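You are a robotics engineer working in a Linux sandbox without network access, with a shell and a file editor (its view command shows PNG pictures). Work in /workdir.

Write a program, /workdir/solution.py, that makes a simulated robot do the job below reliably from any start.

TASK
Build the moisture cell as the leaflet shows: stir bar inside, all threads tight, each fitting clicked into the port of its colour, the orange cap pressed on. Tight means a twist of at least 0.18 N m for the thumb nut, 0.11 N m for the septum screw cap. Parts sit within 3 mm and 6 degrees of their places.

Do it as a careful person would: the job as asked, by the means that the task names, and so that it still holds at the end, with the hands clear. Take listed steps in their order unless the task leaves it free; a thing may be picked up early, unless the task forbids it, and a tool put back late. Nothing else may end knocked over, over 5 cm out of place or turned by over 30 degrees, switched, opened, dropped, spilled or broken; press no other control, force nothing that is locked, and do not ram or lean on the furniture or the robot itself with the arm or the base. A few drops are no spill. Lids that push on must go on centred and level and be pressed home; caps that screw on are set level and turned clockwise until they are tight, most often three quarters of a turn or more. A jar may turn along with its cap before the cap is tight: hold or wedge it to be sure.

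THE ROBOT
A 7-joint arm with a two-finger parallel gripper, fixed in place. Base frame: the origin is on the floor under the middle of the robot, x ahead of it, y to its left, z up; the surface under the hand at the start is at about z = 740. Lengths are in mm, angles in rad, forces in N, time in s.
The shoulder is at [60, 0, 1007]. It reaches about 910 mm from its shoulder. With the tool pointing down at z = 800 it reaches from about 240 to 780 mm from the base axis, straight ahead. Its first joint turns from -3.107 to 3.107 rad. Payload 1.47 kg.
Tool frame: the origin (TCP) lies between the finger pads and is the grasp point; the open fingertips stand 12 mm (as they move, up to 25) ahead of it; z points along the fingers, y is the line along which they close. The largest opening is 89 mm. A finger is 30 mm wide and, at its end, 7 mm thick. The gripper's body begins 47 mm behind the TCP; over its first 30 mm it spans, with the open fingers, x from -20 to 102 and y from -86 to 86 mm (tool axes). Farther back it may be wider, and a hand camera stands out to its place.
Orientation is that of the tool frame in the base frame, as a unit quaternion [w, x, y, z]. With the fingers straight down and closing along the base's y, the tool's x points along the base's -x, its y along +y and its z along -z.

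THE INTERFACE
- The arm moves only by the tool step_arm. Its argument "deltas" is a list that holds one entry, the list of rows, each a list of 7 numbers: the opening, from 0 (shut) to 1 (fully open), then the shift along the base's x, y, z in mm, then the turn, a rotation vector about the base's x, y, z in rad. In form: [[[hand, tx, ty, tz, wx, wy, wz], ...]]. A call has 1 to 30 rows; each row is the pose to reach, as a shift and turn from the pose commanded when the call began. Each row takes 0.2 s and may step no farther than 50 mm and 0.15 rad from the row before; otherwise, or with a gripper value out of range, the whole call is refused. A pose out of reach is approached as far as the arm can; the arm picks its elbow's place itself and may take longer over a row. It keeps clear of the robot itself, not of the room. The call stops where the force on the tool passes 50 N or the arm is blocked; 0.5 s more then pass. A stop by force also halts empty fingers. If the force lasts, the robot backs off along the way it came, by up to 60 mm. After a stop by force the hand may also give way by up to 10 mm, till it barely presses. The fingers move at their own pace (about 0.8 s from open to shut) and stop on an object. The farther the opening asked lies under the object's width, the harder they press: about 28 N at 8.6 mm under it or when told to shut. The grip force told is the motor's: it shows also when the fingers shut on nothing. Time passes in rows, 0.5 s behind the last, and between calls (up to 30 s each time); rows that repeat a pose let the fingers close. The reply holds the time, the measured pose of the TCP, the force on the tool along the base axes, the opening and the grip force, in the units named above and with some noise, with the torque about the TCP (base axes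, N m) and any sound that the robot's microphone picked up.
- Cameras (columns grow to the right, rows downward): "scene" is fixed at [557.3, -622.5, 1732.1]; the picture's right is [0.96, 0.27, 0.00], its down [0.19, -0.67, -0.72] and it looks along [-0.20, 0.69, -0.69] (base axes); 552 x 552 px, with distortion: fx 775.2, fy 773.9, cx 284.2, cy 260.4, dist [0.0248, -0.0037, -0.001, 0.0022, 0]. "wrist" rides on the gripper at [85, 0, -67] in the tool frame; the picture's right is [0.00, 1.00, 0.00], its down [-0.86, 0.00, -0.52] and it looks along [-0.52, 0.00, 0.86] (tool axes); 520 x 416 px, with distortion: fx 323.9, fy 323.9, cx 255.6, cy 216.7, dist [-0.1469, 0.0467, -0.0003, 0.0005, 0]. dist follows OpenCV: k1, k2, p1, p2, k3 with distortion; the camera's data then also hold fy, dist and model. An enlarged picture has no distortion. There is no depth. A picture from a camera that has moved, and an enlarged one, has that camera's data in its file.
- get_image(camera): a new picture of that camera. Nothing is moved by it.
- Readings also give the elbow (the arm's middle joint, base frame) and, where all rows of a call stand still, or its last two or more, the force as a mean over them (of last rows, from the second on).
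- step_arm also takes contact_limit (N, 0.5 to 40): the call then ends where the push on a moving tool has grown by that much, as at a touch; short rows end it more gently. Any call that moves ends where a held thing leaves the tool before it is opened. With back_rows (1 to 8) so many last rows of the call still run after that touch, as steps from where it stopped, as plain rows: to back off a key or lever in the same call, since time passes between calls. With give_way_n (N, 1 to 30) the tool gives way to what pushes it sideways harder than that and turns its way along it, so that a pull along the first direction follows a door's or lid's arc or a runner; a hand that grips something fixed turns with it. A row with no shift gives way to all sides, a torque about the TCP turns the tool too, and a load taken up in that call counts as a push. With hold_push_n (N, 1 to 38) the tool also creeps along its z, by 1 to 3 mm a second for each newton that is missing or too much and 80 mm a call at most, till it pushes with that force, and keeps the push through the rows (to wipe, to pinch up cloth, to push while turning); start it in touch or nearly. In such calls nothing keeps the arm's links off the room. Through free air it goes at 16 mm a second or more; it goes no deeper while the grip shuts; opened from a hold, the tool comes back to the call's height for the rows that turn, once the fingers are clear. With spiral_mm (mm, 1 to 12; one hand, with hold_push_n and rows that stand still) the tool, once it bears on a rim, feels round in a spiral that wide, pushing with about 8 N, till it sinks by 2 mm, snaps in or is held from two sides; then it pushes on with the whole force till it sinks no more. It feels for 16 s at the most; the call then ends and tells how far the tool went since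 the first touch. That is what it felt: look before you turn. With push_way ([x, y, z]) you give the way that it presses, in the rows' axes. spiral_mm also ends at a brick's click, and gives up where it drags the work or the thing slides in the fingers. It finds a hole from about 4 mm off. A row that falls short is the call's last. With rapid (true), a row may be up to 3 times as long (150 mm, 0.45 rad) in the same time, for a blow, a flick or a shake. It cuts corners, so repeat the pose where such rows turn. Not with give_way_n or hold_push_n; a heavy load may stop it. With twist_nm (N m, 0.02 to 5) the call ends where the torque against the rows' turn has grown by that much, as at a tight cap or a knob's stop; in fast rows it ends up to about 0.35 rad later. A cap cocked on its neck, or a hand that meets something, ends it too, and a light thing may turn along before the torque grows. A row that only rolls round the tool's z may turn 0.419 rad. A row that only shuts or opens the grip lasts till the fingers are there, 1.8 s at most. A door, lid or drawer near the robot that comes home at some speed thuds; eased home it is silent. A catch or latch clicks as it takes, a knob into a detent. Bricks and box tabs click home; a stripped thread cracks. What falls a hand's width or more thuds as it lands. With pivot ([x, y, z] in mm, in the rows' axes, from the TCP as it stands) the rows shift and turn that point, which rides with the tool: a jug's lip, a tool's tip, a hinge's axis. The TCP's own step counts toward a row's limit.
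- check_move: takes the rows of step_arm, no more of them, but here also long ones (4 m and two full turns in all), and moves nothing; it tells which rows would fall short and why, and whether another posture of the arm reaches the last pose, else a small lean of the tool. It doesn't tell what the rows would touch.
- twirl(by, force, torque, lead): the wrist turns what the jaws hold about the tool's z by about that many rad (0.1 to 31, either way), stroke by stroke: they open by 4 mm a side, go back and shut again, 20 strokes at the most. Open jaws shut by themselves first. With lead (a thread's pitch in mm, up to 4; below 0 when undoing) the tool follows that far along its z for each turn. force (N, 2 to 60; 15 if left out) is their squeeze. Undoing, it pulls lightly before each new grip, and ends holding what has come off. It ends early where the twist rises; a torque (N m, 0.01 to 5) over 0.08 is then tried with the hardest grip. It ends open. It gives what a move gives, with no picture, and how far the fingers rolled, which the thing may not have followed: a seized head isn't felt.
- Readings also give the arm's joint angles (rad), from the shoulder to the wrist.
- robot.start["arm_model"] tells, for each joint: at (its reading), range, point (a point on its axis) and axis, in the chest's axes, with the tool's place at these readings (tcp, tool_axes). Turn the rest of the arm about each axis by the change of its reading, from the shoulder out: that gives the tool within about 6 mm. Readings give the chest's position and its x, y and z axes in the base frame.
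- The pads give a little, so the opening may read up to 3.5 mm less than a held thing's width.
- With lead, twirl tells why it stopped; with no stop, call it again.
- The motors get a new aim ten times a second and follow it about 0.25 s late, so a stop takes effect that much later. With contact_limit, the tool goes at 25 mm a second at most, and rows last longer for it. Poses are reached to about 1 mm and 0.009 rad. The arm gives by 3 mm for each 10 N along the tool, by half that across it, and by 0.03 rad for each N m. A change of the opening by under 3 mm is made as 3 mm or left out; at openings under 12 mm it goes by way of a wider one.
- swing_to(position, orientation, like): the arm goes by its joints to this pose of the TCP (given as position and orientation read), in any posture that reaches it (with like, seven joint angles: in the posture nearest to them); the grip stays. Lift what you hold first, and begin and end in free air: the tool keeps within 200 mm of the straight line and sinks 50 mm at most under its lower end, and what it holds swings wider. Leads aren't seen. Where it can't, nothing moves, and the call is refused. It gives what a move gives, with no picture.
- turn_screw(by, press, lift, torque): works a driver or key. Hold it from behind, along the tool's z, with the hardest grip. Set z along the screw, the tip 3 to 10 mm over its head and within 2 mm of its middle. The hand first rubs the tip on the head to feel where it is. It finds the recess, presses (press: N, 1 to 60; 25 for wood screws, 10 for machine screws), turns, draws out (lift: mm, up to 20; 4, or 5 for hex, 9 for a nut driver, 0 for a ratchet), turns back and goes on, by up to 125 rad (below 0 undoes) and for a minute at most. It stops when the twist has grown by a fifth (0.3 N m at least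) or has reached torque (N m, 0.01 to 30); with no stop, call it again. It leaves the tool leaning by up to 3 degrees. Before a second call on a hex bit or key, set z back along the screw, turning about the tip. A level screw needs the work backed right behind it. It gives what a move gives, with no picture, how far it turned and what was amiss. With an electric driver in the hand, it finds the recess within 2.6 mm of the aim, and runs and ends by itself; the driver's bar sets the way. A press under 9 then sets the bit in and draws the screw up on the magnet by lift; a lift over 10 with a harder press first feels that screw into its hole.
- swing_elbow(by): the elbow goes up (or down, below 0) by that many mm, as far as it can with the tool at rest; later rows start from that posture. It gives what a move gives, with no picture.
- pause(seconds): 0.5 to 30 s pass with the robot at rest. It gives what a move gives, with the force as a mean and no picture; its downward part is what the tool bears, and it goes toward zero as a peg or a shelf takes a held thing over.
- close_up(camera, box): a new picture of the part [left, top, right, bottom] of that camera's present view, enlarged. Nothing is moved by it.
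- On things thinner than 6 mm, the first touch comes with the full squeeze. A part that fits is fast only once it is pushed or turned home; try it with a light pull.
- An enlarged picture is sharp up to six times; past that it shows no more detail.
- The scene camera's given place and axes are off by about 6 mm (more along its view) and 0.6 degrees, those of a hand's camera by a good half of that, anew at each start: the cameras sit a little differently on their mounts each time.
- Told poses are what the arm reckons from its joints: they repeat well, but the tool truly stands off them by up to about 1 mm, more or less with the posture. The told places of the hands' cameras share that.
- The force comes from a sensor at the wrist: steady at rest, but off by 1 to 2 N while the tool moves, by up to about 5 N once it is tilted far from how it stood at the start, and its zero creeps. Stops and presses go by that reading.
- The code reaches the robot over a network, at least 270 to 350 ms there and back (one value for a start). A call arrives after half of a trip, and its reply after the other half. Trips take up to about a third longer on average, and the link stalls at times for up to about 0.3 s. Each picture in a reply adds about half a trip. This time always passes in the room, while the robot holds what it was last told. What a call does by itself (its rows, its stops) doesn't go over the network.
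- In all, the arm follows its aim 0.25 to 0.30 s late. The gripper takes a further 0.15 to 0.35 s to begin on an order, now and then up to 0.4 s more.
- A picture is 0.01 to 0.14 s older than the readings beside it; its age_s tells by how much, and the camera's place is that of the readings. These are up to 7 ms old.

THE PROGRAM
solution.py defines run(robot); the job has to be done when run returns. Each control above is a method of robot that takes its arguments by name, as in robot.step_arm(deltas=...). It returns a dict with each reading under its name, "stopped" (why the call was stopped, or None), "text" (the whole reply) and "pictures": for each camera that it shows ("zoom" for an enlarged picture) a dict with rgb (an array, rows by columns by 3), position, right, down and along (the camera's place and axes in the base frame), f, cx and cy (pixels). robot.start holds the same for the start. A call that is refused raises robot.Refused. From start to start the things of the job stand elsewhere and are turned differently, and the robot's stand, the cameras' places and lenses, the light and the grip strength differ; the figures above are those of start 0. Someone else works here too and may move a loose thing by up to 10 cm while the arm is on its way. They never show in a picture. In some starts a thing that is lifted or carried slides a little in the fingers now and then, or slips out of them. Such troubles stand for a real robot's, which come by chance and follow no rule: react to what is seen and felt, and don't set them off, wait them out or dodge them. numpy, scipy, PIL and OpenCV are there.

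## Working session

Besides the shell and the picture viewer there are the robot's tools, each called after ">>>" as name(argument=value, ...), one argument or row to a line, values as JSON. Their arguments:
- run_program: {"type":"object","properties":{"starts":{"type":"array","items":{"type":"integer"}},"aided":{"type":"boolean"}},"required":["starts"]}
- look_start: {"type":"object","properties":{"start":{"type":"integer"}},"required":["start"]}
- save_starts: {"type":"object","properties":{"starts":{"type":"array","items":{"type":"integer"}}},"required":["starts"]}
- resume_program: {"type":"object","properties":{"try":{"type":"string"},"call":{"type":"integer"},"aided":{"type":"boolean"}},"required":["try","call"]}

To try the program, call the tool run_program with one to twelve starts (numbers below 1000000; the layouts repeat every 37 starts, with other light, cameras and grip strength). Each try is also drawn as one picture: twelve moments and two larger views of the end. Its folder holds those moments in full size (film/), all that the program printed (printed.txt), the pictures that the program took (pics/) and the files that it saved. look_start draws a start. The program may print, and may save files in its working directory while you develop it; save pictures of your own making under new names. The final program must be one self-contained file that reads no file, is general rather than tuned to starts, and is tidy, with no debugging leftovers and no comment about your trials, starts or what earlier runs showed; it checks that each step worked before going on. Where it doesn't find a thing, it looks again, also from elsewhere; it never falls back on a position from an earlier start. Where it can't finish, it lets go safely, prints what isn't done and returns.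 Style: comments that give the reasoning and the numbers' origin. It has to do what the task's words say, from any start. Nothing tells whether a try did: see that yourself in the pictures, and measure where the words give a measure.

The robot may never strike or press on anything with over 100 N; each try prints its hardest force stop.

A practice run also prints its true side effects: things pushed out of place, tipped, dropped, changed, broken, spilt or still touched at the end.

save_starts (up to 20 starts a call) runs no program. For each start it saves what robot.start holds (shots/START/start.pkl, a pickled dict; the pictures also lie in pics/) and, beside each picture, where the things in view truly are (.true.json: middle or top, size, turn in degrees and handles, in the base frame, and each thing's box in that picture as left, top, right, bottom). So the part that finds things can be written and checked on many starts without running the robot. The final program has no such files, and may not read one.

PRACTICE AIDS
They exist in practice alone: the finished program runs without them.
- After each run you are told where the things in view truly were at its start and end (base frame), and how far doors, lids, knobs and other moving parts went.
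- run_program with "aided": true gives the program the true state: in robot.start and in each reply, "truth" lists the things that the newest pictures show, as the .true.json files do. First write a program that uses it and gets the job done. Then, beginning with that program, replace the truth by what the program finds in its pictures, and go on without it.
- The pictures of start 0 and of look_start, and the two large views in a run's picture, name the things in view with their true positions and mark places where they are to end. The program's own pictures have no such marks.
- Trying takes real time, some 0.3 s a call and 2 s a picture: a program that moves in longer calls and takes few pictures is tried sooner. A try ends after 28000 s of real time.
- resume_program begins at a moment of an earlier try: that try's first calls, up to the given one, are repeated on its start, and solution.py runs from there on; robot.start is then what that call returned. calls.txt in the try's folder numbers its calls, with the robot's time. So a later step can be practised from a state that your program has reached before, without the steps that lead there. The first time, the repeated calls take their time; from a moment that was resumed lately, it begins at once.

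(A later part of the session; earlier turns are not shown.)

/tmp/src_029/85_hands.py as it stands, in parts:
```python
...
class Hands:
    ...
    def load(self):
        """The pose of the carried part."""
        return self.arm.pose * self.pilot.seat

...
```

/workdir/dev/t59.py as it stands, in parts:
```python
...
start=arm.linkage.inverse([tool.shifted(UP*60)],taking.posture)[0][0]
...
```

```bash
cd /workdir; cat src/85_hands.py
```

```text
# ---------------------------------------------------------------- handling

class Hands:
    """Takes parts up, brings them to their places, and presses and screws them home."""

    def __init__(self, eyes):
        self.eyes, self.pilot, self.arm, self.bench = eyes, eyes.pilot, eyes.arm, eyes.bench
        self.hold, self.origin = None, None  # how the carried part is held, and the approach that took it
        self.plain = False  # whether the carried part showed plainly in the fingers when it was taken
        self.doubted = set()  # the parts that were once let go again because they looked wrong in the fingers

    @property
    def load(self):
        """The pose of the carried part."""
        return self.arm.pose * self.pilot.seat

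    @property
    def holding(self):
        """The pads give by up to 3.5 mm; empty fingers go on to the opening asked, 8 mm or more under the width."""
        return self.arm.width > self.hold.width - 4.5

    def check_hold(self):
        if not self.holding:
            raise Trouble(f'the {self.pilot.carried.kind.name} slipped out of the fingers')

    def feel_down(self, distance, limit=4.0, stride=5.0):
        """Sinks till it has gone so far or the push has grown by the limit; gives how much was left to go."""
        end = self.arm.pose.p[2] - distance
        self.arm.shift(-UP * distance, stride=stride, contact_limit=limit)
        return self.arm.pose.p[2] - end

    def push(self, force, point, home):
        """Pushes down through a point, harder and harder, till it clicks, the tool has sunk to the height
        `home` or the force is reached; then takes the load off. Side forces would jam a plug, so each step
        also undoes those that it feels."""
        arm = self.arm
        for _ in range(16):
            if arm.clicked or arm.pose.p[2] < home or arm.wrench[2] > force - 1.5:
                break
            arm.bear(min(max(arm.wrench[2], 0) + 6, force), point)
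        note('pushed', arm.pose.p[2] - home, arm.wrench, arm.clicked)
        arm.bear(0, point)

    def feel_round(self):
        """Finds an opening on whose rim the carried part has caught."""
        self.arm.rows(np.zeros((2, 6)), hold_push_n=8, spiral_mm=3, push_way=[0, 0, -1])
        self.arm.bear(0, self.load.p)

    def take(self, thing, hold, taking):
        """Grasps a part after a close look at it. If it has moved, records that and tells so with False."""
        arm, pilot = self.arm, self.pilot
        thing.pose = taking.pose
        pilot.set_jaws(taking.opening)
        tool, points = thing.pose * hold.tool, thing.pose(husk(thing.kind))
        above = tool.shifted(UP * pilot.headroom(tool, 10))
        lookouts = [above.shifted(-tool.axis * back) for back in (30, 15, 0)]
        postures, awkward = arm.linkage.inverse(lookouts, taking.posture)
        k = next((k for k in (0, 1) if awkward[k] < np.inf and pilot.gap(lookouts[k], postures[k]) > 8), 2)
        hidden_from_lookout = self.eyes.covered(lookouts[k], points, (thing,)) > 0.4
        if hidden_from_lookout:
            next(self.eyes.stations(points, 215, (thing,), 0.1), None)
        else:
            pilot.travel(lookouts[k], postures[k])
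        pose = self.eyes.inspect(thing)
        if pose is None:
            self.eyes.find_again(thing)
            return False
        moved = np.linalg.norm(pose(husk(thing.kind)) - points, axis=1).max()
        thing.pose, tool = pose, pose * hold.tool
        if moved > 4 or (moved > 1.2 and np.isinf(source(pilot, thing).tightness([tool], taking.opening)[0])):
            return False
        if hidden_from_lookout:
            pilot.travel(lookouts[k], postures[k])
        self.origin = Approach(pose, taking.posture, taking.opening)
        self.close_on(thing, hold, tool, above.p[2] - tool.p[2])
        # The part can have been moved since the close look, and yet have come between the fingers.
        _, share = self.eyes.in_hand(self.eyes.close_up(self.load(husk(thing.kind)), 12, ()))
        self.plain = share > 0.45 and thing.kind is not BAR
        if share < 0.35 and thing not in self.doubted:
            self.doubted.add(thing)
            self.let_go(taking.opening, pose)
            return False
        return True

    def close_on(self, thing, hold, tool, height):
        """Comes down from a height to a tool pose, and shuts the fingers on the part there."""
        arm, tip = self.arm, UP * tips_ahead(hold.width)
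        arm.move(tool.shifted(UP * height))
        arm.settle(tool.shifted(UP * height), tip, 0.7)
        left = self.feel_down(arm.pose.p[2] - tool.p[2])
        if left > 2.5:
            self.pilot.blocked.append(tool)
            raise Trouble(f'the fingers met something on their way to the {thing.kind.name}')
        arm.settle(tool.shifted(UP * max(left, 0)), tip, 0.7)
        arm.grip(max(hold.width - 10, 0) if hold.width > 22 else 0)
        if not -4.5 < arm.width - hold.width < 2:
            self.pilot.blocked.append(tool)
            arm.grip(self.origin.opening)
            raise Trouble(f'the fingers did not close on the {thing.kind.name}')
        # Shutting has drawn the part into the middle between the pads.
        seat = arm.pose.inverse() * thing.pose
        anchor = hold.tool(tip)
        self.pilot.carried, self.pilot.seat, self.hold = thing, seat.shifted(-EY * seat(anchor)[1]), hold
        thing.pose = None

    def carry(self, placing, height, host=None):
        """Carries the part to a height over the pose that an approach gives, and looks how it sits in the
        fingers. Gives that pose as the same picture has it, so that the camera's errors cancel."""
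        pilot, kind = self.pilot, self.pilot.carried.kind
        tool = (placing.pose * pilot.seat.inverse()).shifted(UP * height)
        pilot.travel(tool, placing.posture)
        self.check_hold()
        view = self.eyes.close_up(np.vstack([self.load(husk(kind)), placing.pose(husk(kind))]), 15, (host,))
        seat, share = self.eyes.in_hand(view)
        if share > 0.45:
            # A swing of under 0.025 rad is within the fit's scatter.
            swung = norm(rotvec_of(seat.R @ pilot.seat.R.T)) > 0.025 or kind is LID
            pilot.seat = seat if swung else pilot.seat.shifted(seat(kind.middle) - pilot.seat(kind.middle))
        elif share < 0.3 and self.plain and pilot.carried not in self.doubted:
            self.doubted.add(pilot.carried)
            self.lay_aside()
            raise Trouble(f'the {kind.name} has swung round in the fingers')
        if host is None or kind is LID:  # the lid hides the studs
            return placing.pose
        view.screens.append((kind.solids, self.load))
        return placing.pose.shifted(self.eyes.sight(host, view))

    def aim(self, goal, height, point=(0, 0, 0)):
        """Brings a point of the carried part exactly over its goal; tells whether nothing was in the way."""
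        tool = goal.shifted(UP * height) * self.pilot.seat.inverse()
        if self.arm.move(tool, 5, contact_limit=7):
            return False
        self.arm.settle(tool, self.pilot.seat(point), 0.3)
        self.arm.tare()
        return True

    def left(self, goal):
        """How far the carried part still stands over its goal."""
        self.check_hold()
        return self.load.p[2] - goal.p[2]

    def let_go(self, opening, pose):
        """Opens the fingers on a part that then rests in a pose, and rises clear of it."""
        arm, pilot, thing = self.arm, self.pilot, self.pilot.carried
        arm.grip(opening)
        for left in reversed(range(3)):
            pilot.carried, thing.pose = None, pose
            arm.shift(UP * 12, stride=2.5)  # rubber rides up with a pad at a quick start
            self.rise()
            if thing.kind is not RING or not self.clinging(thing):
                return
            if left:
                self.peel_off(pose)
        arm.grip(0)
        raise Trouble(f'the {thing.kind.name} clings to a finger')

    def clinging(self, thing):
        """Whether a part that was let go has come up with one of the pads; then it counts as carried again."""
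        pilot, seat, aside = self.pilot, self.pilot.seat, (self.arm.width - self.hold.width) / 2
        view = self.eyes.close_up(self.load(husk(thing.kind)), 15, (thing,))
        for side in (1, -1, 0):
            pilot.carried, pilot.seat = thing, seat.shifted(EY * side * aside)
            pilot.seat, share = self.eyes.in_hand(view)
            if share > 0.5:
                thing.pose = None
                return True
        pilot.carried = None
        return False

    def peel_off(self, pose):
        """Lays a clinging part down in a pose and leans the hand, which draws the pad's corners off it in turn."""
        arm = self.arm
        self.aim(upright(pose.p, self.load.yaw), 12)
        self.feel_down(12, stride=2.5)
        # The pad's lower corner, 14 mm from its middle, stays at its height.
        leaning = [arm.pose.turned(turn(arm.pose.R[:, 1] * lean), arm.pose(UP * tips_ahead(arm.width))).shifted(UP * 5)
                   for lean in (0.4, -0.4)]
        self.pilot.carried = None
        arm.move(max(leaning, key=lambda tool: self.pilot.gap(tool.shifted(UP * 10))), 1.5, contact_limit=4)

    def rise(self):
        self.pilot.rise(max(30, self.pilot.headroom(self.arm.pose, 24)))

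    def set_down(self, placing):
        """Sets the carried part on the bench, or back into the stand that it came from."""
        points = placing.pose(husk(self.pilot.carried.kind))
        entry = next((lift for lift in range(0, 80, 4) if self.bench.room(points + UP * lift, 0) > 0), 0)
        self.carry(placing, entry + 25)
        self.aim(placing.pose, entry + 6)
        self.feel_down(entry + 9, stride=2.5)
        self.let_go(placing.opening, placing.pose)

    def lay_aside(self):
        """Lowers a part that hangs in the fingers in some unknown way till it touches the open bench, and lets go."""
        arm, thing = self.arm, self.pilot.carried
        reach, tips = 2 * thing.kind.size, tips_ahead(self.hold.width)
        if self.pilot.go_to_any([tool_down(spot + UP * (tips + reach), arm.pose.yaw + spin)
                                 for spot in free_spots(self.pilot, self.eyes.finder, thing) for spin in SPINS[::6]]):
            self.feel_down(arm.pose.p[2] - tips - self.bench.level - 2, stride=2.5)
            self.eyes.lost[thing] = arm.pose.p
            arm.grip(self.origin.opening)
            self.pilot.carried = None
            arm.shift(UP * (reach + 30), stride=10)

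    def shove(self, thing, tool, posture, shift):
        """Slides a part over the bench with the shut fingers, which come down behind it at a tool pose."""
        arm = self.arm
        self.pilot.set_jaws(0)
        above = tool.shifted(UP * self.pilot.headroom(tool, 10))
        self.pilot.travel(above, posture)
        arm.settle(above, UP * tips_ahead(0), 0.7)
        self.pilot.blocked.append(tool)  # should the part stay where it is, the next try is another one
        if self.feel_down(arm.pose.p[2] - tool.p[2]) < 2.5:
            start = arm.pose.p
            arm.shift(shift + unit(shift) * 4, stride=5, contact_limit=6)
            arm.shift(-unit(shift) * 3)
            self.eyes.lost[thing], thing.pose = thing.middle + arm.pose.p - start, None
        self.rise()

    def press(self, thing, pose):
        """Presses a part home from above with the shut fingertips: harder than the pads' friction would allow."""
        arm, kind = self.arm, thing.kind
        site = Site(self.pilot, kind, pose, (thing,), (0,))
        tips = UP * (kind.height + tips_ahead(0))
        holds = [Hold(tool_down(tips + EX * aside, 0), 0, 0) for aside in (0, 4, -4, 7, -7)]
        hold, coming = next(((hold, coming) for hold in holds if (coming := site.approach(hold)).pose), (None, None))
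        if hold is None:
            raise Trouble(f'there is no room to press on the {kind.name}')
        self.pilot.set_jaws(0)
        above = (coming.pose * hold.tool).shifted(UP * 16)
        self.pilot.travel(above, coming.posture)
        arm.settle(above, UP * tips_ahead(0), 0.7)
        arm.tare()
        self.feel_down(19, stride=2.5)
        # The stiffest push fits take 45 N, and the robot stops itself at 50.
        self.push(45, pose(UP * kind.height), above.p[2] - 19)
        self.rise()

    def twirl(self, angle, lead, torque):
        """Turns a threaded part clockwise; gives how far, and whether the twist rose to the torque."""
        reply = self.arm.call('twirl', by=angle, force=15, torque=torque, lead=lead)
        self.arm.opening = self.arm.width + 0.3
        return abs(reply['fingers rolled']), 'torque asked' in (reply['stopped'] or '')
```

```bash
cd /workdir; cat src/90_build.py
```

```text
# ---------------------------------------------------------------- the leaflet's steps

class Step:
    """A part, its seat in the frame of the thing that takes it, and how far it travels inside that thing.

    rim: the height over its seat at which the close fit begins, if that is less than the entry.
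    thread: pitch in mm and the twist to ask for in N m. snaps: it clicks home under a push."""

    def __init__(self, thing, host, seat, entry, rim=None, thread=None, snaps=False):
        self.thing, self.host, self.seat, self.entry, self.rim = thing, host, seat, entry, rim or entry
        self.thread, self.snaps = thread, snaps
        self.inserted = False  # the part stands at or over its seat, with the hand off it
        self.fast = False  # it has been heard to click, or felt to be tight
        self.pressed_again = False
        self.secures = None  # the step before, if its part lies loose till this one is done

    @property
    def goal(self):
        return self.host.pose * self.seat


def leaflet_steps(bench):
    base, part = bench.base, bench.part
    glass, lid, tube = part(GLASS), part(LID), part(TUBE)
    nuts = [thing for thing in bench.parts if thing.kind is NUT]

    def plug(kind, colour):
        length = kind.grip[1]
        return Step(part(kind), lid, Pose(PORTS[colour] + UP * (PORT_TOP - length)), length, PLUG_LENGTH, snaps=True)

    # The twists are 1.4 times those that count as tight, to allow for the sensor and the pads' give.
    return [Step(glass, base, Pose(UP * (BASE_TOP - BASE_SINK)), 10.5),
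            # The fingers reach no deeper into the glass than to 26 mm over its foot.
            Step(part(BAR), glass, Pose([-BAR.middle[2], 0, 26], turn(EY * math.pi / 2)), 50),
            Step(part(RING), glass, Pose(UP * (GLASS.height - 9)), 9),
            Step(lid, base, Pose(UP * (STUD_SHOULDER - BASE_SINK)), 19.5),
            *(Step(nut, base, Pose(stud + UP * (STUD_SHOULDER + LID_TOP - BASE_SINK)), 9.5, thread=(1.0, 0.25))
              for nut, stud in zip(nuts, STUDS)),
            Step(part(SEPTUM), lid, Pose(UP * (NECK_TOP - 8)), 8),
            Step(part(SCREW_CAP), lid, Pose(UP * (NECK_TOP - 9)), 18, 9.5, (2.0, 0.16)),
            plug(TUBE, 'orange'),
            Step(part(SIEVE), tube, Pose(UP * 20), 45.5),
            Step(part(CAP), tube, Pose(UP * 57), 20, 9, snaps=True),
            plug(DOSER, 'blue'), plug(ELECTRODE, 'black'), plug(STOPPER, 'yellow'), plug(DRAIN, 'green')]


class Build:
    """Goes through the steps, checks each, and mends what goes wrong."""

    def __init__(self, robot):
        self.arm = Arm(robot)
        self.bench = Bench(self.arm.linkage.shoulder)
        self.pilot = Pilot(self.arm, self.bench)
        self.eyes = Eyes(self.pilot)
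        self.hands = Hands(self.eyes)
        self.to_do = leaflet_steps(self.bench)
        for before, step in itertools.pairwise(self.to_do):
            step.secures = None if before.thread or before.snaps else before
        self.seen = set()  # the steps whose parts were seen in place since anything last went amiss

    def build(self):
        self.persist(self.eyes.get_bearings, 3)
        while self.to_do:
            step = self.to_do[0]
            if step.thing.kind in (GLASS, LID):
                self.clear_site()
            self.persist(lambda: self.carry_out(step), 7)
            self.to_do.pop(0)
            note('DONE', step.thing.kind.name)

    def persist(self, action, attempts):
        """Tries an action till it goes through, each time with an empty hand."""
        for left in reversed(range(attempts)):
            try:
                self.empty_hand()
                return action()
            except Trouble as trouble:
                if not left:
                    raise
                print(f'Trying again: {trouble}.')
                self.seen.clear()
                note('TROUBLE', trouble)

    def empty_hand(self):
        """Puts a part that is still held back where it came from, or notes where it was lost."""
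        hands, thing = self.hands, self.pilot.carried
        if thing:
            self.arm.grip(self.arm.opening)
            if hands.holding:
                hands.set_down(hands.origin)
            else:
                pose, self.pilot.carried = hands.load, None
                self.eyes.lost[thing] = pose(thing.kind.middle)

    def clear_site(self):
        """Moves away the parts that the hand could no longer get at when their turn comes."""
        bench, poses, hemmed_in = self.bench, {step.thing: step.thing.pose for step in self.to_do}, []
        for step in self.to_do:
            thing = step.thing
            if (thing.pose and step is not self.to_do[0] and BASE.hull.distance(bench.base.pose.local(thing.middle)) < 110
                    and thing.kind.rests[0] != 'racked' and thing.kind.radius < 20
                    and not any(ways_out(self.pilot, thing, rest) for rest in parking_rests(thing))):
                hemmed_in.append(thing)
            thing.pose = step.goal
        for thing, pose in poses.items():
            thing.pose = pose
        for thing in hemmed_in:
            # What can't be moved now is tried again in its turn.
            with contextlib.suppress(Trouble):
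                self.persist(lambda: self.park(thing), 2)

    def park(self, thing, make_room=True):
        """Moves a part to the open bench; if it can't be got at, its nearest neighbour goes first."""
        note('park', thing.kind.name)
        self.seen.clear()
        for _ in range(6):
            if thing.pose is None:
                self.eyes.find_again(thing)
            if plan := parking(self.pilot, self.eyes.finder, thing):
                if self.hands.take(thing, *plan[1:]):
                    self.hands.set_down(plan[0])
                    thing.pose = thing.pose.shifted(-UP * self.bench.clearance(thing.kind, thing.pose))
                    return
            elif plan := shoving(self.pilot, self.eyes.finder, thing):
                note('drag', plan[0].p, plan[0].axis, plan[2])
                self.hands.shove(thing, *plan)
            elif make_room and (neighbours := self.neighbours(thing)):
                self.park(neighbours[0], False)
            else:
                break
        raise Trouble(f'the fingers can not get at the {thing.kind.name}')

    def neighbours(self, thing):
        """The parts still to be built in that lie within 80 mm of one, the nearest first."""
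        points = thing.pose(husk(thing.kind))
        gaps = {step.thing: step.thing.kind.hull.distance(step.thing.pose.local(points)).min() for step in self.to_do
                if step.thing is not thing and step.thing.pose and not step.inserted}
        return sorted((other for other in gaps if gaps[other] < 80), key=gaps.get)

    def fetch(self, step):
        """Takes a part in a hold with which it can be built in, by way of the open bench if need be."""
        thing, kind = step.thing, step.thing.kind
        # The fingers go inside the glass, with the bar and with the ring.
        end = destination(self.pilot, thing, step.goal, (step.host,) if step.host.kind is GLASS else ())
        for _ in range(5):
            if thing.pose is None:
                self.eyes.find_again(thing)
            if step.secures and step.secures not in self.seen and norm((thing.pose.p - step.goal.p)[:2]) > 30:
                self.carry_out(step.secures)
            plan = best_hold(holds_for(kind, thing.pose, step.goal), source(self.pilot, thing), end)
            note('plan', kind.name, plan and (plan[0].cost, plan[1].cost, plan[0].tool.axis, plan[0].tool(UP * tips_ahead(plan[0].width))))
            if plan is None:
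                self.park(thing)
            elif self.hands.take(thing, *plan):
                return end.approach(plan[0])
        raise Trouble(f'the {kind.name} could not be taken')

    def carry_out(self, step):
        thing = step.thing
        # A part that slipped out over its place may have fallen into it.
        if thing in self.eyes.lost and norm((self.eyes.lost[thing] - step.goal(thing.kind.middle))[:2]) < 30:
            self.look_at(step)
        if not step.inserted:
            self.insert(step)
        if step.thread and not step.fast:
            self.tighten(step)
        if step.snaps and not step.fast:
            self.arm.clicked = False
            self.hands.press(thing, step.goal)
            step.fast = self.arm.clicked
        height = self.look_at(step)
        if height is None:
            raise Trouble(f'the {thing.kind.name} is not at its place')
        if height > 2.5 or (step.snaps and not step.fast):
            # A push fit is pressed once more before it is taken out and put in afresh.
            step.inserted, step.fast = step.snaps and not step.pressed_again, False
            step.pressed_again = step.inserted
            raise Trouble(f'the {thing.kind.name} is not home and stands {height:.0f} mm over its seat')
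        self.seen.add(step)

    def look_at(self, step):
        """Looks for a part at its place and records what is seen; gives its height over its seat, or None."""
        thing, goal, eyes = step.thing, step.goal, self.eyes
        thing.pose, heights = goal, []
        if thing.kind is BAR:
            thing.pose = eyes.bar_in_glass(step.host)
            heights = [0.0] if thing.pose else []
        else:
            # Bad news is believed only when further looks bear it out.
            for _ in eyes.stations_round(thing, goal):
                if pose := eyes.on_cell(thing, goal, step.host):
                    heights.append(pose.p[2] - goal.p[2])
                    if heights[-1] < 2:
                        break
            if heights and min(heights) > 2.5:
                thing.pose = goal.shifted(UP * min(heights))
        step.inserted = bool(heights)
        if heights:
            eyes.lost.pop(thing, None)
        else:
            thing.pose, step.fast = None, False
            eyes.lost.setdefault(thing, goal(thing.kind.middle))
        return min(heights, default=None)

    def insert(self, step):
        """Brings a part to its place and takes it as far home as the hold allows."""
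        hands, kind = self.hands, step.thing.kind
        placing = self.fetch(step)
        self.arm.clicked = step.fast = False
        for _ in range(3):
            goal = hands.carry(placing, step.entry + 15, step.host)
            if self.lower(step, goal):
                break
        else:
            self.pilot.blocked.append(placing.pose * hands.hold.tool)
            raise Trouble(f'the {kind.name} does not go in')
        if step.thread:
            self.start_thread(step, goal)
        else:
            step.fast = step.snaps and self.arm.clicked
            step.inserted = True
            hands.let_go(placing.opening, step.goal)

    def lower(self, step, goal):
        """Lowers the carried part into its place; tells whether it went in. If not, it is lifted out again."""
        arm, hands = self.arm, self.hands
        if not hands.aim(goal, step.entry + 3):
            return False
        if step.thing.kind is BAR:
            return hands.feel_down(hands.left(goal)) < 15
        if step.entry > step.rim + 20 and hands.feel_down(step.entry - step.rim) < 3:
            # A thin tail goes in first, with room to spare; it is the plug that needs the aim.
            hands.aim(goal, step.rim + 3, UP * (step.entry - step.rim))
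        # Threads and the ramps of clicks begin well over the seat, but past the rim.
        past_rim = step.rim - 1.3
        enough = past_rim if step.thread else past_rim - 2 if step.snaps else 2.0
        for second_try in (False, True):
            if second_try:
                hands.feel_round()
                note('spiral', hands.left(goal), arm.wrench, arm.clicked)
            hands.feel_down(hands.left(goal) + 2, stride=2.5 if step.rim < 30 else 3.5)
            left = hands.left(goal)
            note('touch', left, arm.wrench)
            if left < past_rim and not step.thread and (step.snaps or left > 1):
                # The pads' friction bears 26 N; if the tool sinks past the seat, the part slides in them.
                hands.push(26 if step.snaps else 8, goal.p, arm.pose.p[2] - left + (-2.5 if step.snaps else 1))
            if hands.left(goal) < enough:
                return True
        # A part that sticks is in after all; pulling harder would lift what it sticks in.
        left = hands.left(goal)
        return left < step.entry and bool(arm.shift(UP * (step.entry + 3 - left), stride=5, contact_limit=6))

    def start_thread(self, step, goal):
        """Gives a nut or cap its first turn with the grip that brought it, so that it can't tip on its thread."""
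        left, (pitch, torque) = self.hands.left(goal), step.thread
        step.thing.pose, self.pilot.carried, step.inserted = goal, None, True
        rolled, _ = self.hands.twirl(2 * math.pi, pitch, torque)
        self.run_down(step, goal, left - rolled * pitch / (2 * math.pi))

    def run_down(self, step, goal, left):
        """Turns a threaded part that stands between the open fingers, `left` mm over its seat, till it is tight."""
        arm, kind, (pitch, torque) = self.arm, step.thing.kind, step.thread
        for _ in range(5):
            # The part may have slid in the fingers on its way, so each round begins with the pads well down on it.
            tips = kind.grip[1] + 1.5 + max(left, 0)
            arm.settle(Pose(goal(UP * (tips + tips_ahead(kind.grip[0]))), arm.pose.R), within=0.6)
            rolled, step.fast = self.hands.twirl(20, pitch, torque)
            left -= rolled * pitch / (2 * math.pi)
            note('twirled', left, step.fast)
            if step.fast:
                break
        self.hands.rise()
        if not step.fast:
            raise Trouble(f'the {kind.name} did not get tight')

    def tighten(self, step):
        """Comes back to a threaded part that stands on its thread."""
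        kind, goal = step.thing.kind, step.goal
        left = self.look_at(step)
        if left is None:
            raise Trouble(f'the {kind.name} is not at its place')
        hold = holds_for(kind, goal, goal)[0]
        coming = destination(self.pilot, step.thing, goal).approach(hold)
        if coming.pose is None:
            raise Trouble(f'there is no room to turn the {kind.name}')
        self.pilot.set_jaws(coming.opening)
        above = (coming.pose * hold.tool).shifted(UP * (max(left, 0) + 25))
        self.pilot.travel(above, coming.posture)
        if self.hands.feel_down(25) > 2.5:
            raise Trouble(f'the fingers met something on their way to the {kind.name}')
        self.run_down(step, goal, left)

    def withdraw(self):
        """Leaves the hand empty, open and well above the bench."""
        for _ in range(2):
            with contextlib.suppress(Trouble):
                self.empty_hand()
        with contextlib.suppress(Trouble):
            self.arm.shift(UP * self.pilot.headroom(self.arm.pose, 39))
            if not self.pilot.carried:
                self.pilot.set_jaws(FULL_OPEN)


def run(robot):
    build = Build(robot)
    try:
        build.build()
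        print('The moisture cell is built.')
    except Trouble as trouble:
        print(f'Stopped: {trouble}. Not done: ' + ', '.join(step.thing.kind.name for step in build.to_do) + '.')
    build.withdraw()
```

```bash
cd /workdir; grep -n "plan drying tube (" runs/029_start90/log.txt | head -2; awk '/plan drying tube \(/{c++} c==1' runs/029_start90/log.txt | cut -c1-330 | head -30
```

```text
440:# plan drying tube (np.float64(3.2702449195405237), np.float64(2.377404576360815), array([ 0.83,  0.  , -0.56]), array([ 1.,  0., 46.]))
450:# plan drying tube (np.float64(3.2702449195405237), np.float64(2.377404576360815), array([ 0.83,  0.  , -0.56]), array([ 1.,  0., 46.]))
# plan drying tube (np.float64(3.2702449195405237), np.float64(2.377404576360815), array([ 0.83,  0.  , -0.56]), array([ 1.,  0., 46.]))
299 step_arm (2, array([0.39, 0.  , 0.  , 0.  , 0.  , 0.  , 0.  ]), {}) t 902.3 p [251.9, 372.7, 811.8] F [-0.74, 0.07, 0.2] T [-0.02, -0.1, -0.01] w 35.2 0.0 3.7s
300 swing_to {} t 904.0 p [251.3, 372.9, 882.3] F [-0.5, -0.1, 0.1] T [0.0, -0.06, 0.0] w 35.2 0.1 q [1.115, -0.164, -0.017, 2.548, -0.01, 0.557, 0.007] dq 0.02 2.4s
301 swing_to {} t 905.8 p [311.7, 370.2, 807.5] F [-0.7, 0.1, 0.1] T [-0.02, -0.08, -0.01] w 35.2 0.1 q [1.595, 0.122, -0.653, 2.592, -0.599, 0.11, -0.469] dq 0.06 2.2s
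302 swing_to {} t 907.6 p [307.9, 361.0, 810.2] F [-0.4, 0.3, 1.0] T [-0.06, 0.0, 0.0] w 35.2 0.0 q [2.175, 0.401, -1.374, 2.655, -1.066, -0.346, -1.058] dq 0.04 2.8s
302 swing_to REFUSED swing_to was refused: it found no way there; nothing moved
302 swing_to REFUSED swing_to was refused: it found no way there; nothing moved
303 swing_to {} t 909.6 p [296.6, 357.6, 824.9] F [-0.8, -0.1, 0.4] T [0.0, -0.07, -0.02] w 35.2 0.0 q [2.313, 0.464, -1.545, 2.667, -1.204, -0.449, -1.185] dq 0.01 1.7s
303 swing_to REFUSED swing_to was refused: it found no way there; nothing moved
# TROUBLE swing_to was refused: it found no way there; nothing moved
```

```bash
cd /workdir; cat dev/t59.py; cat dev/tools.py; grep -l REFUSED runs/*/log.txt | tr '\n' ' '; python - <<'E'
import pickle
s=pickle.load(open('/workdir/shots/0/start.pkl','rb'))
print(s['arm_model'])
E
```

```text
from tools import *
load_src(globals())
arm,b,S=state(globals(),'028_start90','08')
pilot=Pilot(arm,b); f=Finder(b); f.area=S['area']
tube=b.part(TUBE); tube.pose=b.resting(TUBE,'lying',(526.5,522.9),math.atan2(-.7,-.71))
t=time.time(); placing,hold,taking=parking(pilot,f,tube); print('plan',time.time()-t, placing.pose.p, taking.posture)
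tool=taking.pose*hold.tool
pilot.carried=tube; pilot.seat=hold.tool.inverse(); tube.pose=None
arm.reading=dict(arm.reading,width=20.7)
for lift in range(0,200,15): print(lift, '%.1f'%pilot.gap(tool.shifted(UP*lift)), arm.linkage.inverse([tool.shifted(UP*lift)],taking.posture)[1])
start=arm.linkage.inverse([tool.shifted(UP*60)],taking.posture)[0][0]
goal=(placing.pose*hold.tool).shifted(UP*25); end=pilot.raised(placing.posture,25+pilot.headroom(goal,24))
print([pilot.gap(arm.linkage.pose(q),q) for q in (start,end)])
for lift in (35,70,140,240):
    q=pilot.raised(start,lift)
    if q is None: print(lift,None); continue
    print(lift,arm.linkage.pose(q).p,[round(pilot.gap(arm.linkage.pose(x),x)) for x in np.linspace(start,q,8)],[round(pilot.gap(arm.linkage.pose(x),x)) for x in np.linspace(q,end,12)])
try: print(len(pilot.route(start,end)))
except Trouble as e: print(e)
import pickle, sys, glob, json, os, time
def load_src(g, upto='99'):
    g.setdefault('note',lambda *a,**k:None)
    for f in sorted(glob.glob('/workdir/src/*.py')):
        if os.path.basename(f)[:2]<=upto: exec(compile(open(f).read(),f,'exec'),g)
import numpy as np, cv2
np.set_printoptions(precision=2, suppress=True, linewidth=200)
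def pk(f): return pickle.load(open(f,'rb'))
def draw(g, view, things, k=1, spacing=0.8, im=None, col=(0,255,0)):
    if im is None: im=cv2.resize(view.rgb[...,::-1].clip(0,255).astype(np.uint8),None,fx=k,fy=k,interpolation=cv2.INTER_CUBIC)
    for solids,pose in things:
        P,T=g['outline'](solids,pose,view.eye,spacing); P=P[view.sees(pose(P))]
        for u in view.project(pose(P)):
            u=(u+0.5)*k-0.5
            cv2.circle(im,(int(u[0]*8),int(u[1]*8)),6,col,-1,cv2.LINE_AA,3)
    return im
def grid(ims,cols,out):
    H=max(i.shape[0] for i in ims); W=max(i.shape[1] for i in ims)
    ims=[cv2.copyMakeBorder(i,0,H-i.shape[0],0,W-i.shape[1],0) for i in ims]
    while len(ims)%cols: ims.append(np.zeros_like(ims[0]))
    cv2.imwrite(out,np.vstack([np.hstack(ims[i:i+cols]) for i in range(0,len(ims),cols)]))
def folder(i):
    return f'/workdir/runs/006_start{i}' if i in (2,3) else f'/workdir/runs/009_start{i}'
def pics(d):
    fs=sorted(glob.glob(d+'/p[0-9]*.pkl')); return [pk(f) for f in fs]
def truth(i):
    T=json.load(open(f'/workdir/shots/{i}/pics/000_scene.true.json'))['things']
    return T
NAMES={'glass cell':'GLASS','cell stir bar':'BAR','seal ring':'RING','cell lid':'LID','septum':'SEPTUM','sieve cartridge':'SIEVE','thumb nut':'NUT','septum screw cap':'SCREW_CAP','platinum electrode':'ELECTRODE','dosing tip':'DOSER','drain tube':'DRAIN','port stopper':'STOPPER','drying tube':'TUBE','drying tube cap':'CAP'}

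def mkview(g,P,arm):
    v=g['View'](P); v.tool=v.told*arm.camera_in_tool.inverse()
    if 'tcp' in P: v.tool.p=np.array(P['tcp']); v.told=v.tool*arm.camera_in_tool
    v.camera=v.told*arm.mount; v.fingers=[(g['finger_solids'](P['width']),v.tool)]; return v
def mkarm(g,d):
    class R: start=pk(d+'/start.pkl')
    return g['Arm'](R)

def state(g,d,tag):
    S=pk(f'/workdir/runs/{d}/state_{tag}.pkl')
    class R: start=S['start']
    arm=g['Arm'](R); Pose=g['Pose']; arm.mount=Pose(*S['mount']); b=g['Bench'](arm.linkage.shoulder); b.level=S['level']
    for t,(p,f) in zip([b.base,b.leaflet]+b.stands+b.parts,S['poses']): t.pose=p and Pose(*p); t.fitted=f
    return arm,b,S
def getview(g,d,n,arm,S=None):
    P=pk(f'/workdir/runs/{d}/p{n:03d}.pkl'); v=mkview(g,P,arm); v.truth=P.get('truth')
    if S: v.bench_colour=S['colour']
    return v
def calls(d,pat):
    L=open(f'/workdir/runs/{d}/log.txt').read().splitlines(); out=[]; n=0
    for l in L:
        if l[:1].isdigit(): n=int(l.split()[0])
        if pat in l: out.append(n)
    return out
runs/006_start1/log.txt runs/008_start1/log.txt runs/012_start4/log.txt runs/015_start13/log.txt runs/015_start17/log.txt runs/019_start15/log.txt runs/020_start19/log.txt runs/020_start39/log.txt runs/020_start47/log.txt runs/021_start12/log.txt runs/028_start74/log.txt runs/028_start76/log.txt runs/028_start77/log.txt runs/028_start79/log.txt runs/028_start80/log.txt runs/028_start82/log.txt runs/028_start90/log.txt runs/029_start112/log.txt runs/029_start114/log.txt runs/029_start115/log.txt runs/029_start127/log.txt runs/029_start90/log.txt {'at': [1.58633, -0.35273, 0.03875, 1.94447, 0.01396, 1.5509, -1.51966], 'range': [[-3.05433, 3.05433], [-2.02458, 2.05949], [-3.05433, 3.05433], [-0.05236, 3.15905], [-3.05433, 3.05433], [-1.65806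, 3.10669], [-3.05433, 3.05433]], 'point': [[60.0, 0.0, 0.0], [60.0, 0.0, 0.0], [61.6, -101.2, 275.0], [58.8, -52.0, 293.1], [40.0, 291.5, 363.3], [40.0, 291.5, 363.3], [36.0, 367.3, 266.2]], 'axis': [[0.0, 0.0, 1.0], [-0.9999, -0.0155, 0.0], [0.0054, -0.3454, 0.9384], [-0.9986, -0.0519, -0.0134], [-0.0517, 0.9984, -0.0212], [-0.9987, -0.0517, 0.0006], [-0.0005, -0.0012, -1.0]], 'slides': [False, False, False, False, False, False, False], 'tcp': [35.9, 367.1, 116.4], 'tool_axes': [[-1.0, -0.0006, 0.0005], [-0.0006, 1.0, -0.0012], [-0.0005, -0.0012, -1.0]]}
```

```bash
cd /workdir; grep "^#" runs/029_start123/log.txt | cut -c1-200 | awk '/DONE wing|DONE thumb nut/{c++} c>=2' | head -90
```

```text
# DONE thumb nut
# plan septum None
# park septum
# inspect septum [-0.55 -1.44  0.  ] 0.75 0.64
# in hand [-0.54 -0.24  1.37] [ 0.   -0.08 -0.  ] 0.8
# in hand [-1.88 -0.29  2.73] [ 0.   -0.08 -0.  ] 0.72
# plan septum None
# park septum
# inspect septum [1.17 1.87 0.  ] 0.75 0.66
# in hand [-0.16 -0.32  0.06] [-0.    0.01 -0.  ] 0.77
# in hand [-1.92 -0.31  2.66] [-0.   -0.08 -0.  ] 0.68
# plan septum None
# park septum
# inspect septum [2.05 1.68 0.  ] 0.77 0.64
# in hand [-0.25 -0.3   0.02] [-0.    0.01 -0.  ] 0.77
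# in hand [-0.34 -0.21 -0.08] [-0.  0. -0.] 0.67
# plan septum None
# park septum
# inspect septum [0.9 0.1 0. ] 0.77 0.65
# in hand [-0.54 -0.27  1.38] [ 0.   -0.08 -0.  ] 0.8
# in hand [-1.86 -0.31  2.69] [ 0.   -0.09 -0.  ] 0.72
# plan septum None
# park septum
# inspect septum [2.72 2.38 0.  ] 0.77 0.63
# in hand [-0.49 -0.31 -0.12] [-0.    0.01 -0.  ] 0.75
# in hand [-0.55 -0.24 -0.22] [ 0. -0. -0.] 0.7
# TROUBLE the septum could not be taken
# plan septum None
# park septum
# inspect septum [0.28 0.17 0.  ] 0.76 0.64
# in hand [ 0.01 -0.31  0.19] [-0.    0.01 -0.  ] 0.81
# in hand [-1.79 -0.36  2.79] [ 0.   -0.08 -0.  ] 0.71
# plan septum None
# park septum
# inspect septum [-0.14  2.4   0.  ] 0.78 0.63
# in hand [-0.45 -0.29  1.39] [ 0.   -0.08 -0.  ] 0.79
# in hand [-1.79 -0.36  2.73] [ 0.   -0.08 -0.  ] 0.71
# plan septum None
# park septum
# inspect septum [0.54 3.06 0.  ] 0.76 0.63
# in hand [-0.51 -0.33 -0.24] [-0.    0.01 -0.  ] 0.84
# in hand [-0.62 -0.24 -0.27] [-0.  0. -0.] 0.64
# plan septum None
# park septum
# inspect septum [ 0.82 -0.02  0.  ] 0.72 0.63
# in hand [-0.29 -0.33  0.02] [-0.    0.01 -0.  ] 0.84
# in hand [ 0.23 -0.31 -1.1 ] [-0.    0.09 -0.  ] 0.7
# plan septum None
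# park septum
# inspect septum [ 0.07 -1.46  0.  ] 0.75 0.65
# in hand [-0.09 -0.34  0.18] [-0.    0.01 -0.  ] 0.81
# in hand [-1.87 -0.35  2.8 ] [ 0.   -0.08 -0.  ] 0.7
# TROUBLE the septum could not be taken
# plan septum None
# park septum
# inspect septum [0.74 2.54 0.  ] 0.75 0.63
# in hand [-0.35 -0.31 -0.11] [-0.    0.01 -0.  ] 0.81
# in hand [-0.45 -0.23 -0.19] [-0.  0. -0.] 0.68
# plan septum None
# park septum
# inspect septum [-0.51  0.29  0.  ] 0.79 0.64
# in hand [-0.29 -0.26  1.58] [ 0.   -0.08 -0.  ] 0.8
# in hand [-1.64 -0.33  2.92] [-0.   -0.08 -0.  ] 0.75
# plan septum None
# park septum
# inspect septum [-0.13  2.04  0.  ] 0.76 0.63
# in hand [-0.25 -0.36 -0.01] [-0.    0.01 -0.  ] 0.81
# in hand [-0.35 -0.29 -0.11] [-0.  0. -0.] 0.69
# plan septum None
# park septum
# inspect septum [0.24 0.69 0.  ] 0.65 0.63
# in hand [-1.88 -0.32  2.57] [ 0.   -0.09 -0.  ] 0.79
# in hand [-0.26 -0.27 -0.02] [-0. -0. -0.] 0.7
# plan septum None
# park septum
# inspect septum [0.19 0.54 0.  ] 0.75 0.65
# in hand [-0.23 -0.33  0.04] [-0.    0.01 -0.  ] 0.78
# in hand [-0.68 -0.31  1.42] [ 0.   -0.09 -0.  ] 0.68
# TROUBLE the septum could not be taken
# plan septum None
# park septum
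# inspect septum [0.91 0.22 0.  ] 0.77 0.62
# in hand [-0.55 -0.3   1.4 ] [ 0.   -0.08 -0.  ] 0.81
# in hand [-1.86 -0.36  2.72] [ 0.   -0.08 -0.  ] 0.7
# plan septum None
# park septum
# inspect septum [1.49 3.82 0.  ] 0.58 0.63
# inspect septum [-0.24 -1.32  0.  ] 0.77 0.64
# in hand [-0.65 -0.3   1.27] [ 0.   -0.08 -0.  ] 0.8
# in hand [-0.33 -0.28 -0.03] [-0.  0. -0.] 0.7
```

```bash
cd /workdir; grep -n "^#" runs/029_start123/log.txt | cut -c1-200 | head -75; ls runs/029_start123 | grep -v "^[po][0-9]"; cat src/30_kit.py | head -110
```

```text
27:# find lid 0.47
28:# find seal ring 0.79
29:# find drain tube 0.36
30:# find dosing tip 0.4
31:# find electrode 0.43
32:# find port stopper 0.55
33:# find drying tube 0.54
34:# find orange cap 0.61
35:# find sieve cartridge 0.58
36:# find septum 0.58
37:# find rack 0.48
38:# find stopper stand 0.58
39:# find septum stand 0.59
40:# find sieve stand 0.41
41:# find glass cell 0.42
42:# find thumb nut 0.69
43:# find thumb nut 0.59
44:# find septum screw cap 0.65
45:# find stir bar 0.51
48:# park septum
49:# drag [543.87 461.74 767.03] [-0.14 -0.14 -0.98] [-49.5  49.5   0. ]
62:# find septum 0.57
71:# fallen septum 0.54 (array([472.95, 517.71, 746.76]), array([-0.71,  0.71,  0.  ]))
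75:# inspect septum [ 0.63 -0.2   0.  ] 0.84 0.68
80:# in hand [-0.14 -0.31  0.19] [ 0.    0.02 -0.  ] 0.9
87:# in hand [-0.38 -0.26  0.19] [-0.  0. -0.] 0.73
94:# plan glass cell (np.float64(0.5385185185185185), np.float64(5.241407624361293e-09), array([ 0.,  0., -1.]), array([ 0. ,  0. , 44.8]))
101:# inspect glass cell [0.87 0.08 0.  ] 0.62 0.46
107:# in hand [ 0.99 -0.29 -0.72] [-0.  0.  0.] 0.65
113:# in hand [-0.39 -0.18  0.25] [ 0.   -0.01  0.  ] 0.43
114:# sight base [0.33 0.06 0.05] 0.77
118:# touch 0.1 [ 0.   -0.3   3.7  -0.08  0.15  0.01]
123:# sight base [-0.14 -0.27 -0.04] 0.7
124:# on cell glass cell [0.36 0.63 0.1 ] [0.5  0.37 0.34 0.22 0.22]
127:# DONE glass cell
128:# plan stir bar (np.float64(1.5218421052631579), np.float64(7.317350062114174e-09), array([-1.,  0., -0.]), array([-2.,  0., 12.]))
133:# inspect stir bar [ 0.5  -1.13  0.  ] 0.85 0.69
139:# in hand [ 0.   -0.52  1.21] [-0.   0.1 -0. ] 0.71
145:# in hand [ 0.25 -0.8   0.28] [-0. -0.  0.] 0.61
146:# sight glass cell [0.81 0.79 0.1 ] 0.53
156:# bar [-3.13 -3.55  0.  ] 0.83 0.57
159:# DONE stir bar
160:# plan seal ring None
161:# park seal ring
168:# inspect seal ring [0.83 0.96 0.  ] 0.67 0.74
175:# in hand [-1.3   1.27 -2.62] [-0.01 -0.01 -0.01] 0.88
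179:# in hand [-1.46  1.46 -2.28] [-0.02 -0.01 -0.02] 0.91
187:# in hand [ 1.23 -0.07  2.03] [-0.   0.1 -0. ] 0.04
188:# in hand [-2.61 -1.02 -4.23] [-0.01 -0.1  -0.02] 0.25
189:# in hand [-1.43  0.18 -2.47] [ 0.  -0.1  0. ] 0.1
194:# bar [-3.86 -4.24  0.  ] 0.8 0.5
195:# plan seal ring (np.float64(3.425), np.float64(4.959075610780093e-09), array([ 0.,  0., -1.]), array([ 0. , 40.7,  6.8]))
201:# inspect seal ring [ 0.41 -1.41  0.  ] 0.39 0.63
206:# in hand [-0.43 -0.03 -0.44] [-0.01  0.   -0.  ] 0.87
212:# in hand [-0.42  0.13 -0.38] [-0.01 -0.   -0.  ] 0.85
213:# sight glass cell [0.66 0.71 0.09] 0.58
217:# touch 0.28 [-0.7  -0.3   3.5  -0.07  0.04  0.01]
222:# in hand [ 0.07  0.34 -0.36] [-0.  0. -0.] 0.1
223:# in hand [ 0.36 -0.15  0.11] [-0.01  0.02 -0.  ] 0.08
224:# in hand [ 0.13 -0.02  0.14] [ 0.    0.01 -0.  ] 0.07
226:# sight glass cell [0.48 0.68 0.09] 0.56
227:# on cell seal ring [0.51 0.21 0.27] [0.81 0.81 0.49 0.06 0.03]
230:# DONE seal ring
231:# plan lid (np.float64(2.375), np.float64(1.1442104199683103e-08), array([ 0.,  0., -1.]), array([ 0. ,  0. , 19.8]))
236:# inspect lid [ 0.4  -0.13  0.  ] 0.73 0.79
241:# in hand [ 0.19 -0.38 -0.54] [-0. -0. -0.] 0.83
247:# in hand [ 0.14 -0.37 -0.52] [-0. -0.  0.] 0.82
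253:# touch 0.93 [-0.2  -0.1   1.8  -0.04 -0.08 -0.02]
258:# sight base [ 0.94 -0.26  0.  ] 0.39
259:# on cell lid [ 0.08 -0.25  0.32] [0.73 0.73 0.05 0.04 0.01]
262:# DONE lid
263:# plan thumb nut (np.float64(2.374999999999999), np.float64(1.4626556928000446e-08), array([ 0.,  0., -1.]), array([0. , 0. , 8.8]))
269:# inspect thumb nut [ 0.66 -0.46  0.  ] 0.87 0.65
274:# in hand [-0.17 -0.31 -0.23] [-0.  0.  0.] 0.81
282:# in hand [-0.44 -0.32  0.02] [-0.  0.  0.] 0.87
calls.txt
film
film.png
log.txt
pics
printed.txt
solution.py
state_00.pkl
state_01.pkl
state_02.pkl
state_03.pkl
state_04.pkl
state_05.pkl
state_06.pkl


# ---------------------------------------------------------------- the kit
# Sizes are in mm, measured on the parts in calibrated close-ups. A part's z is its axis and
# its origin the middle of the end that is lowest in the finished cell.

class Kind:
    """A sort of thing.

    bands: its coloured faces, the most telling colour first.
    grip: width, lowest and highest point of the stretch that the pads may take.
    rests: the ways in which it is looked for on the bench.
    period: the turn about its axis after which it looks the same; 0 if it is round."""

    def __init__(self, name, solids, bands=(), grip=None, rests=('upright',), period=0.0):
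        self.name, self.solids, self.grip, self.rests, self.period = name, solids, grip, rests, period
        self.skin = [np.concatenate(column) for column in zip(*bands)]
        corners = np.vstack([solid.corners() for solid in solids])
        self.hull = Block(*zip(corners.min(0), corners.max(0)))
        self.middle = self.hull.middle
        self.height = corners[:, 2].max()
        self.radius = np.abs(corners[:, :2]).max()
        self.size = norm(self.hull.half)

    def extent(self, way):
        return max(solid.extent(way) for solid in self.solids)

    def placed(self, middle, R):
        return Pose(middle - R @ self.middle, R)


class Thing:
    """One object in the room; its pose is None while its place is unknown."""

    def __init__(self, kind, pose=None):
        self.kind, self.pose = kind, pose

    @property
    def middle(self):
        return self.pose(self.kind.middle)


def band(colour, first, last, at=(0, 0, 0)):
    """Spots of one colour on a round face that runs between two (height, radius)."""
    rings = np.linspace(first, last, 2 + int(math.dist(first, last) / 9))
    spots = np.array([heading(a) * r + UP * h + at for h, r in rings for a in np.arange(10) * math.pi / 5])
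    return np.full(len(spots), colour), spots


def mark(h, r, x=0.0, y=0.0):
    """A circle that shows in pictures but hides nothing: the rim of a hole."""
    return Lathe([(h, r)], at=(x, y, 0), clear=True)


def stand(name, half_length, height, hole, hole_places):
    solids = [Block((-half_length, half_length), (-28, 28), (0, 3)),
              Block((-half_length, half_length), (-20, 20), (3, height))]
    bands = [band('pale', (height, 12), (height, 15), EX * x) for x in (18 - half_length, half_length - 18)]
    return Kind(name, solids + [mark(height, hole, x) for x in hole_places], bands, period=math.pi)


PLUG = [(0, 3.3), (2, 5), (9, 5), (11, 5), (16, 5)]
PLUG_LENGTH = 16.0


def fitting(name, colour, tail=0.0, tail_radius=0.0, nub=False):
    """A ribbed head (16 across, 34 long) over a plug with a black ring, and a tail under that."""
    shape = PLUG + [(16, 8.05), (49, 8.05), (50, 7.1)] + ([(50, 4), (56, 4)] if nub else [])
    shape = ([(0, tail_radius), (tail, tail_radius)] if tail else []) + [(h + tail, r) for h, r in shape]
    bands = [band(colour, (tail + 19, 8.05), (tail + 47, 8.05)),
             band('light', (tail + 56, 2), (tail + 56, 1)) if nub else band(colour, (tail + 50, 5), (tail + 50, 2))]
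    rests = ('racked', 'lying') if tail else ('lying', 'upright', 'inverted')
    return Kind(name, [Lathe(shape)], bands, (16.1, tail + 16, tail + 49), rests)


STUDS = [np.array([x, 20.0, 0.0]) for x in (-64, 64)]
BASE_TOP, STUD_SHOULDER, STUD_TOP = 35.0, 110.0, 129.2
BASE_SINK = 0.5  # a fit of the ring and the studs puts the base this much higher than a touch does
BASE_MARKS = [Lathe([(BASE_TOP, 33.9), (45.5, 33.9)], [(BASE_TOP, 28.9), (43.5, 28.9), (45.5, 30.9)])] + [
    Lathe([(BASE_TOP, 5.95), (STUD_SHOULDER, 5.95), (STUD_SHOULDER, 2.95), (STUD_TOP - 1, 2.95), (STUD_TOP, 2)],
          at=stud) for stud in STUDS]
BASE = Kind('base', [Block((-85, 85), (-60, 60), (0, BASE_TOP - BASE_SINK)), Block((-107, 107), (-11, 11), (0, 3))]
            + [Lathe([(3, 5), (4.5, 5)], at=EX * x) for x in (-97.5, 97.5)] + BASE_MARKS, [band('blue', (45, 31), (45, 32))], period=2 * math.pi)

# The five ports stand on a circle of 28 mm, counter-clockwise from the side of the stud holes.
LID_TOP, PORT_TOP, NECK_TOP = 10.0, 18.0, 28.0
PORTS = {colour: heading(math.radians(90 + 72 * k)) * 28
         for k, colour in enumerate(('orange', 'black', 'green', 'yellow', 'blue'))}
LID = Kind('lid', [Block((-78, 78), (-50, 50), (0, LID_TOP)),
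                   Lathe([(LID_TOP, 8), (NECK_TOP - 1, 8), (NECK_TOP, 7)], [(NECK_TOP - 1.2, 4.25), (NECK_TOP, 5.6)])]
           + [Lathe([(LID_TOP, 8.35), (PORT_TOP, 8.35)], [(PORT_TOP - 1.5, 5.05), (PORT_TOP, 6.65)], port)
              for port in PORTS.values()]
           + [mark(LID_TOP, 3.5, *stud[:2]) for stud in STUDS],
           [band(colour, (PORT_TOP, 7), (PORT_TOP, 7.2), PORTS[colour])
            for colour in ('green', 'yellow', 'blue', 'orange', 'black')],
           (16, PORT_TOP - 0.2, NECK_TOP - 1), period=2 * math.pi)

GLASS_FLOOR = 4.0
ANY_WAY = ('upright', 'inverted', 'lying')
# The tilt of the axis in each rest. A tipped glass or septum rests on the edge of its foot and on its shoulder.
TILTS = {'upright': 0, 'racked': 0, 'tipped': 1.16, 'lying': math.pi / 2, 'inverted': math.pi}
# What shows through the glass is bent, so it counts as opaque; the rim at 49.7 is its blue line.
GLASS = Kind('glass cell', [Lathe([(0, 27), (16, 27), (34.2, 42), (49.7, 42), (72, 42)],
                                  [(6, 23.5), (17.8, 23.5), (34, 38.5), (72, 38.5)])],
             (), (84, 42.8, 72), ANY_WAY + ('tipped',))
GLASS_FOOT = (54, 0, 16)  # a second grip, for a glass that stands on its rim
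# Many a bright edge looks like the bar, so the darker ground on all its sides counts as well.
BAR_GROUND = np.array([(0, y, h) for y in (-9, 9) for h in np.linspace(-3, 28, 7)] + [(0, 0, -6), (0, 0, 31)] * 3)
BAR = Kind('stir bar', [Lathe([(0.1, 1), (1.2, 2.9), (4, 4), (21, 4), (23.8, 2.9), (24.9, 1)], smooth=True)],
           [band('white', (3.5, 4), (21.5, 4)), (np.full(len(BAR_GROUND), 'dim'), BAR_GROUND)], (8, 3, 22), ('lying',))
```

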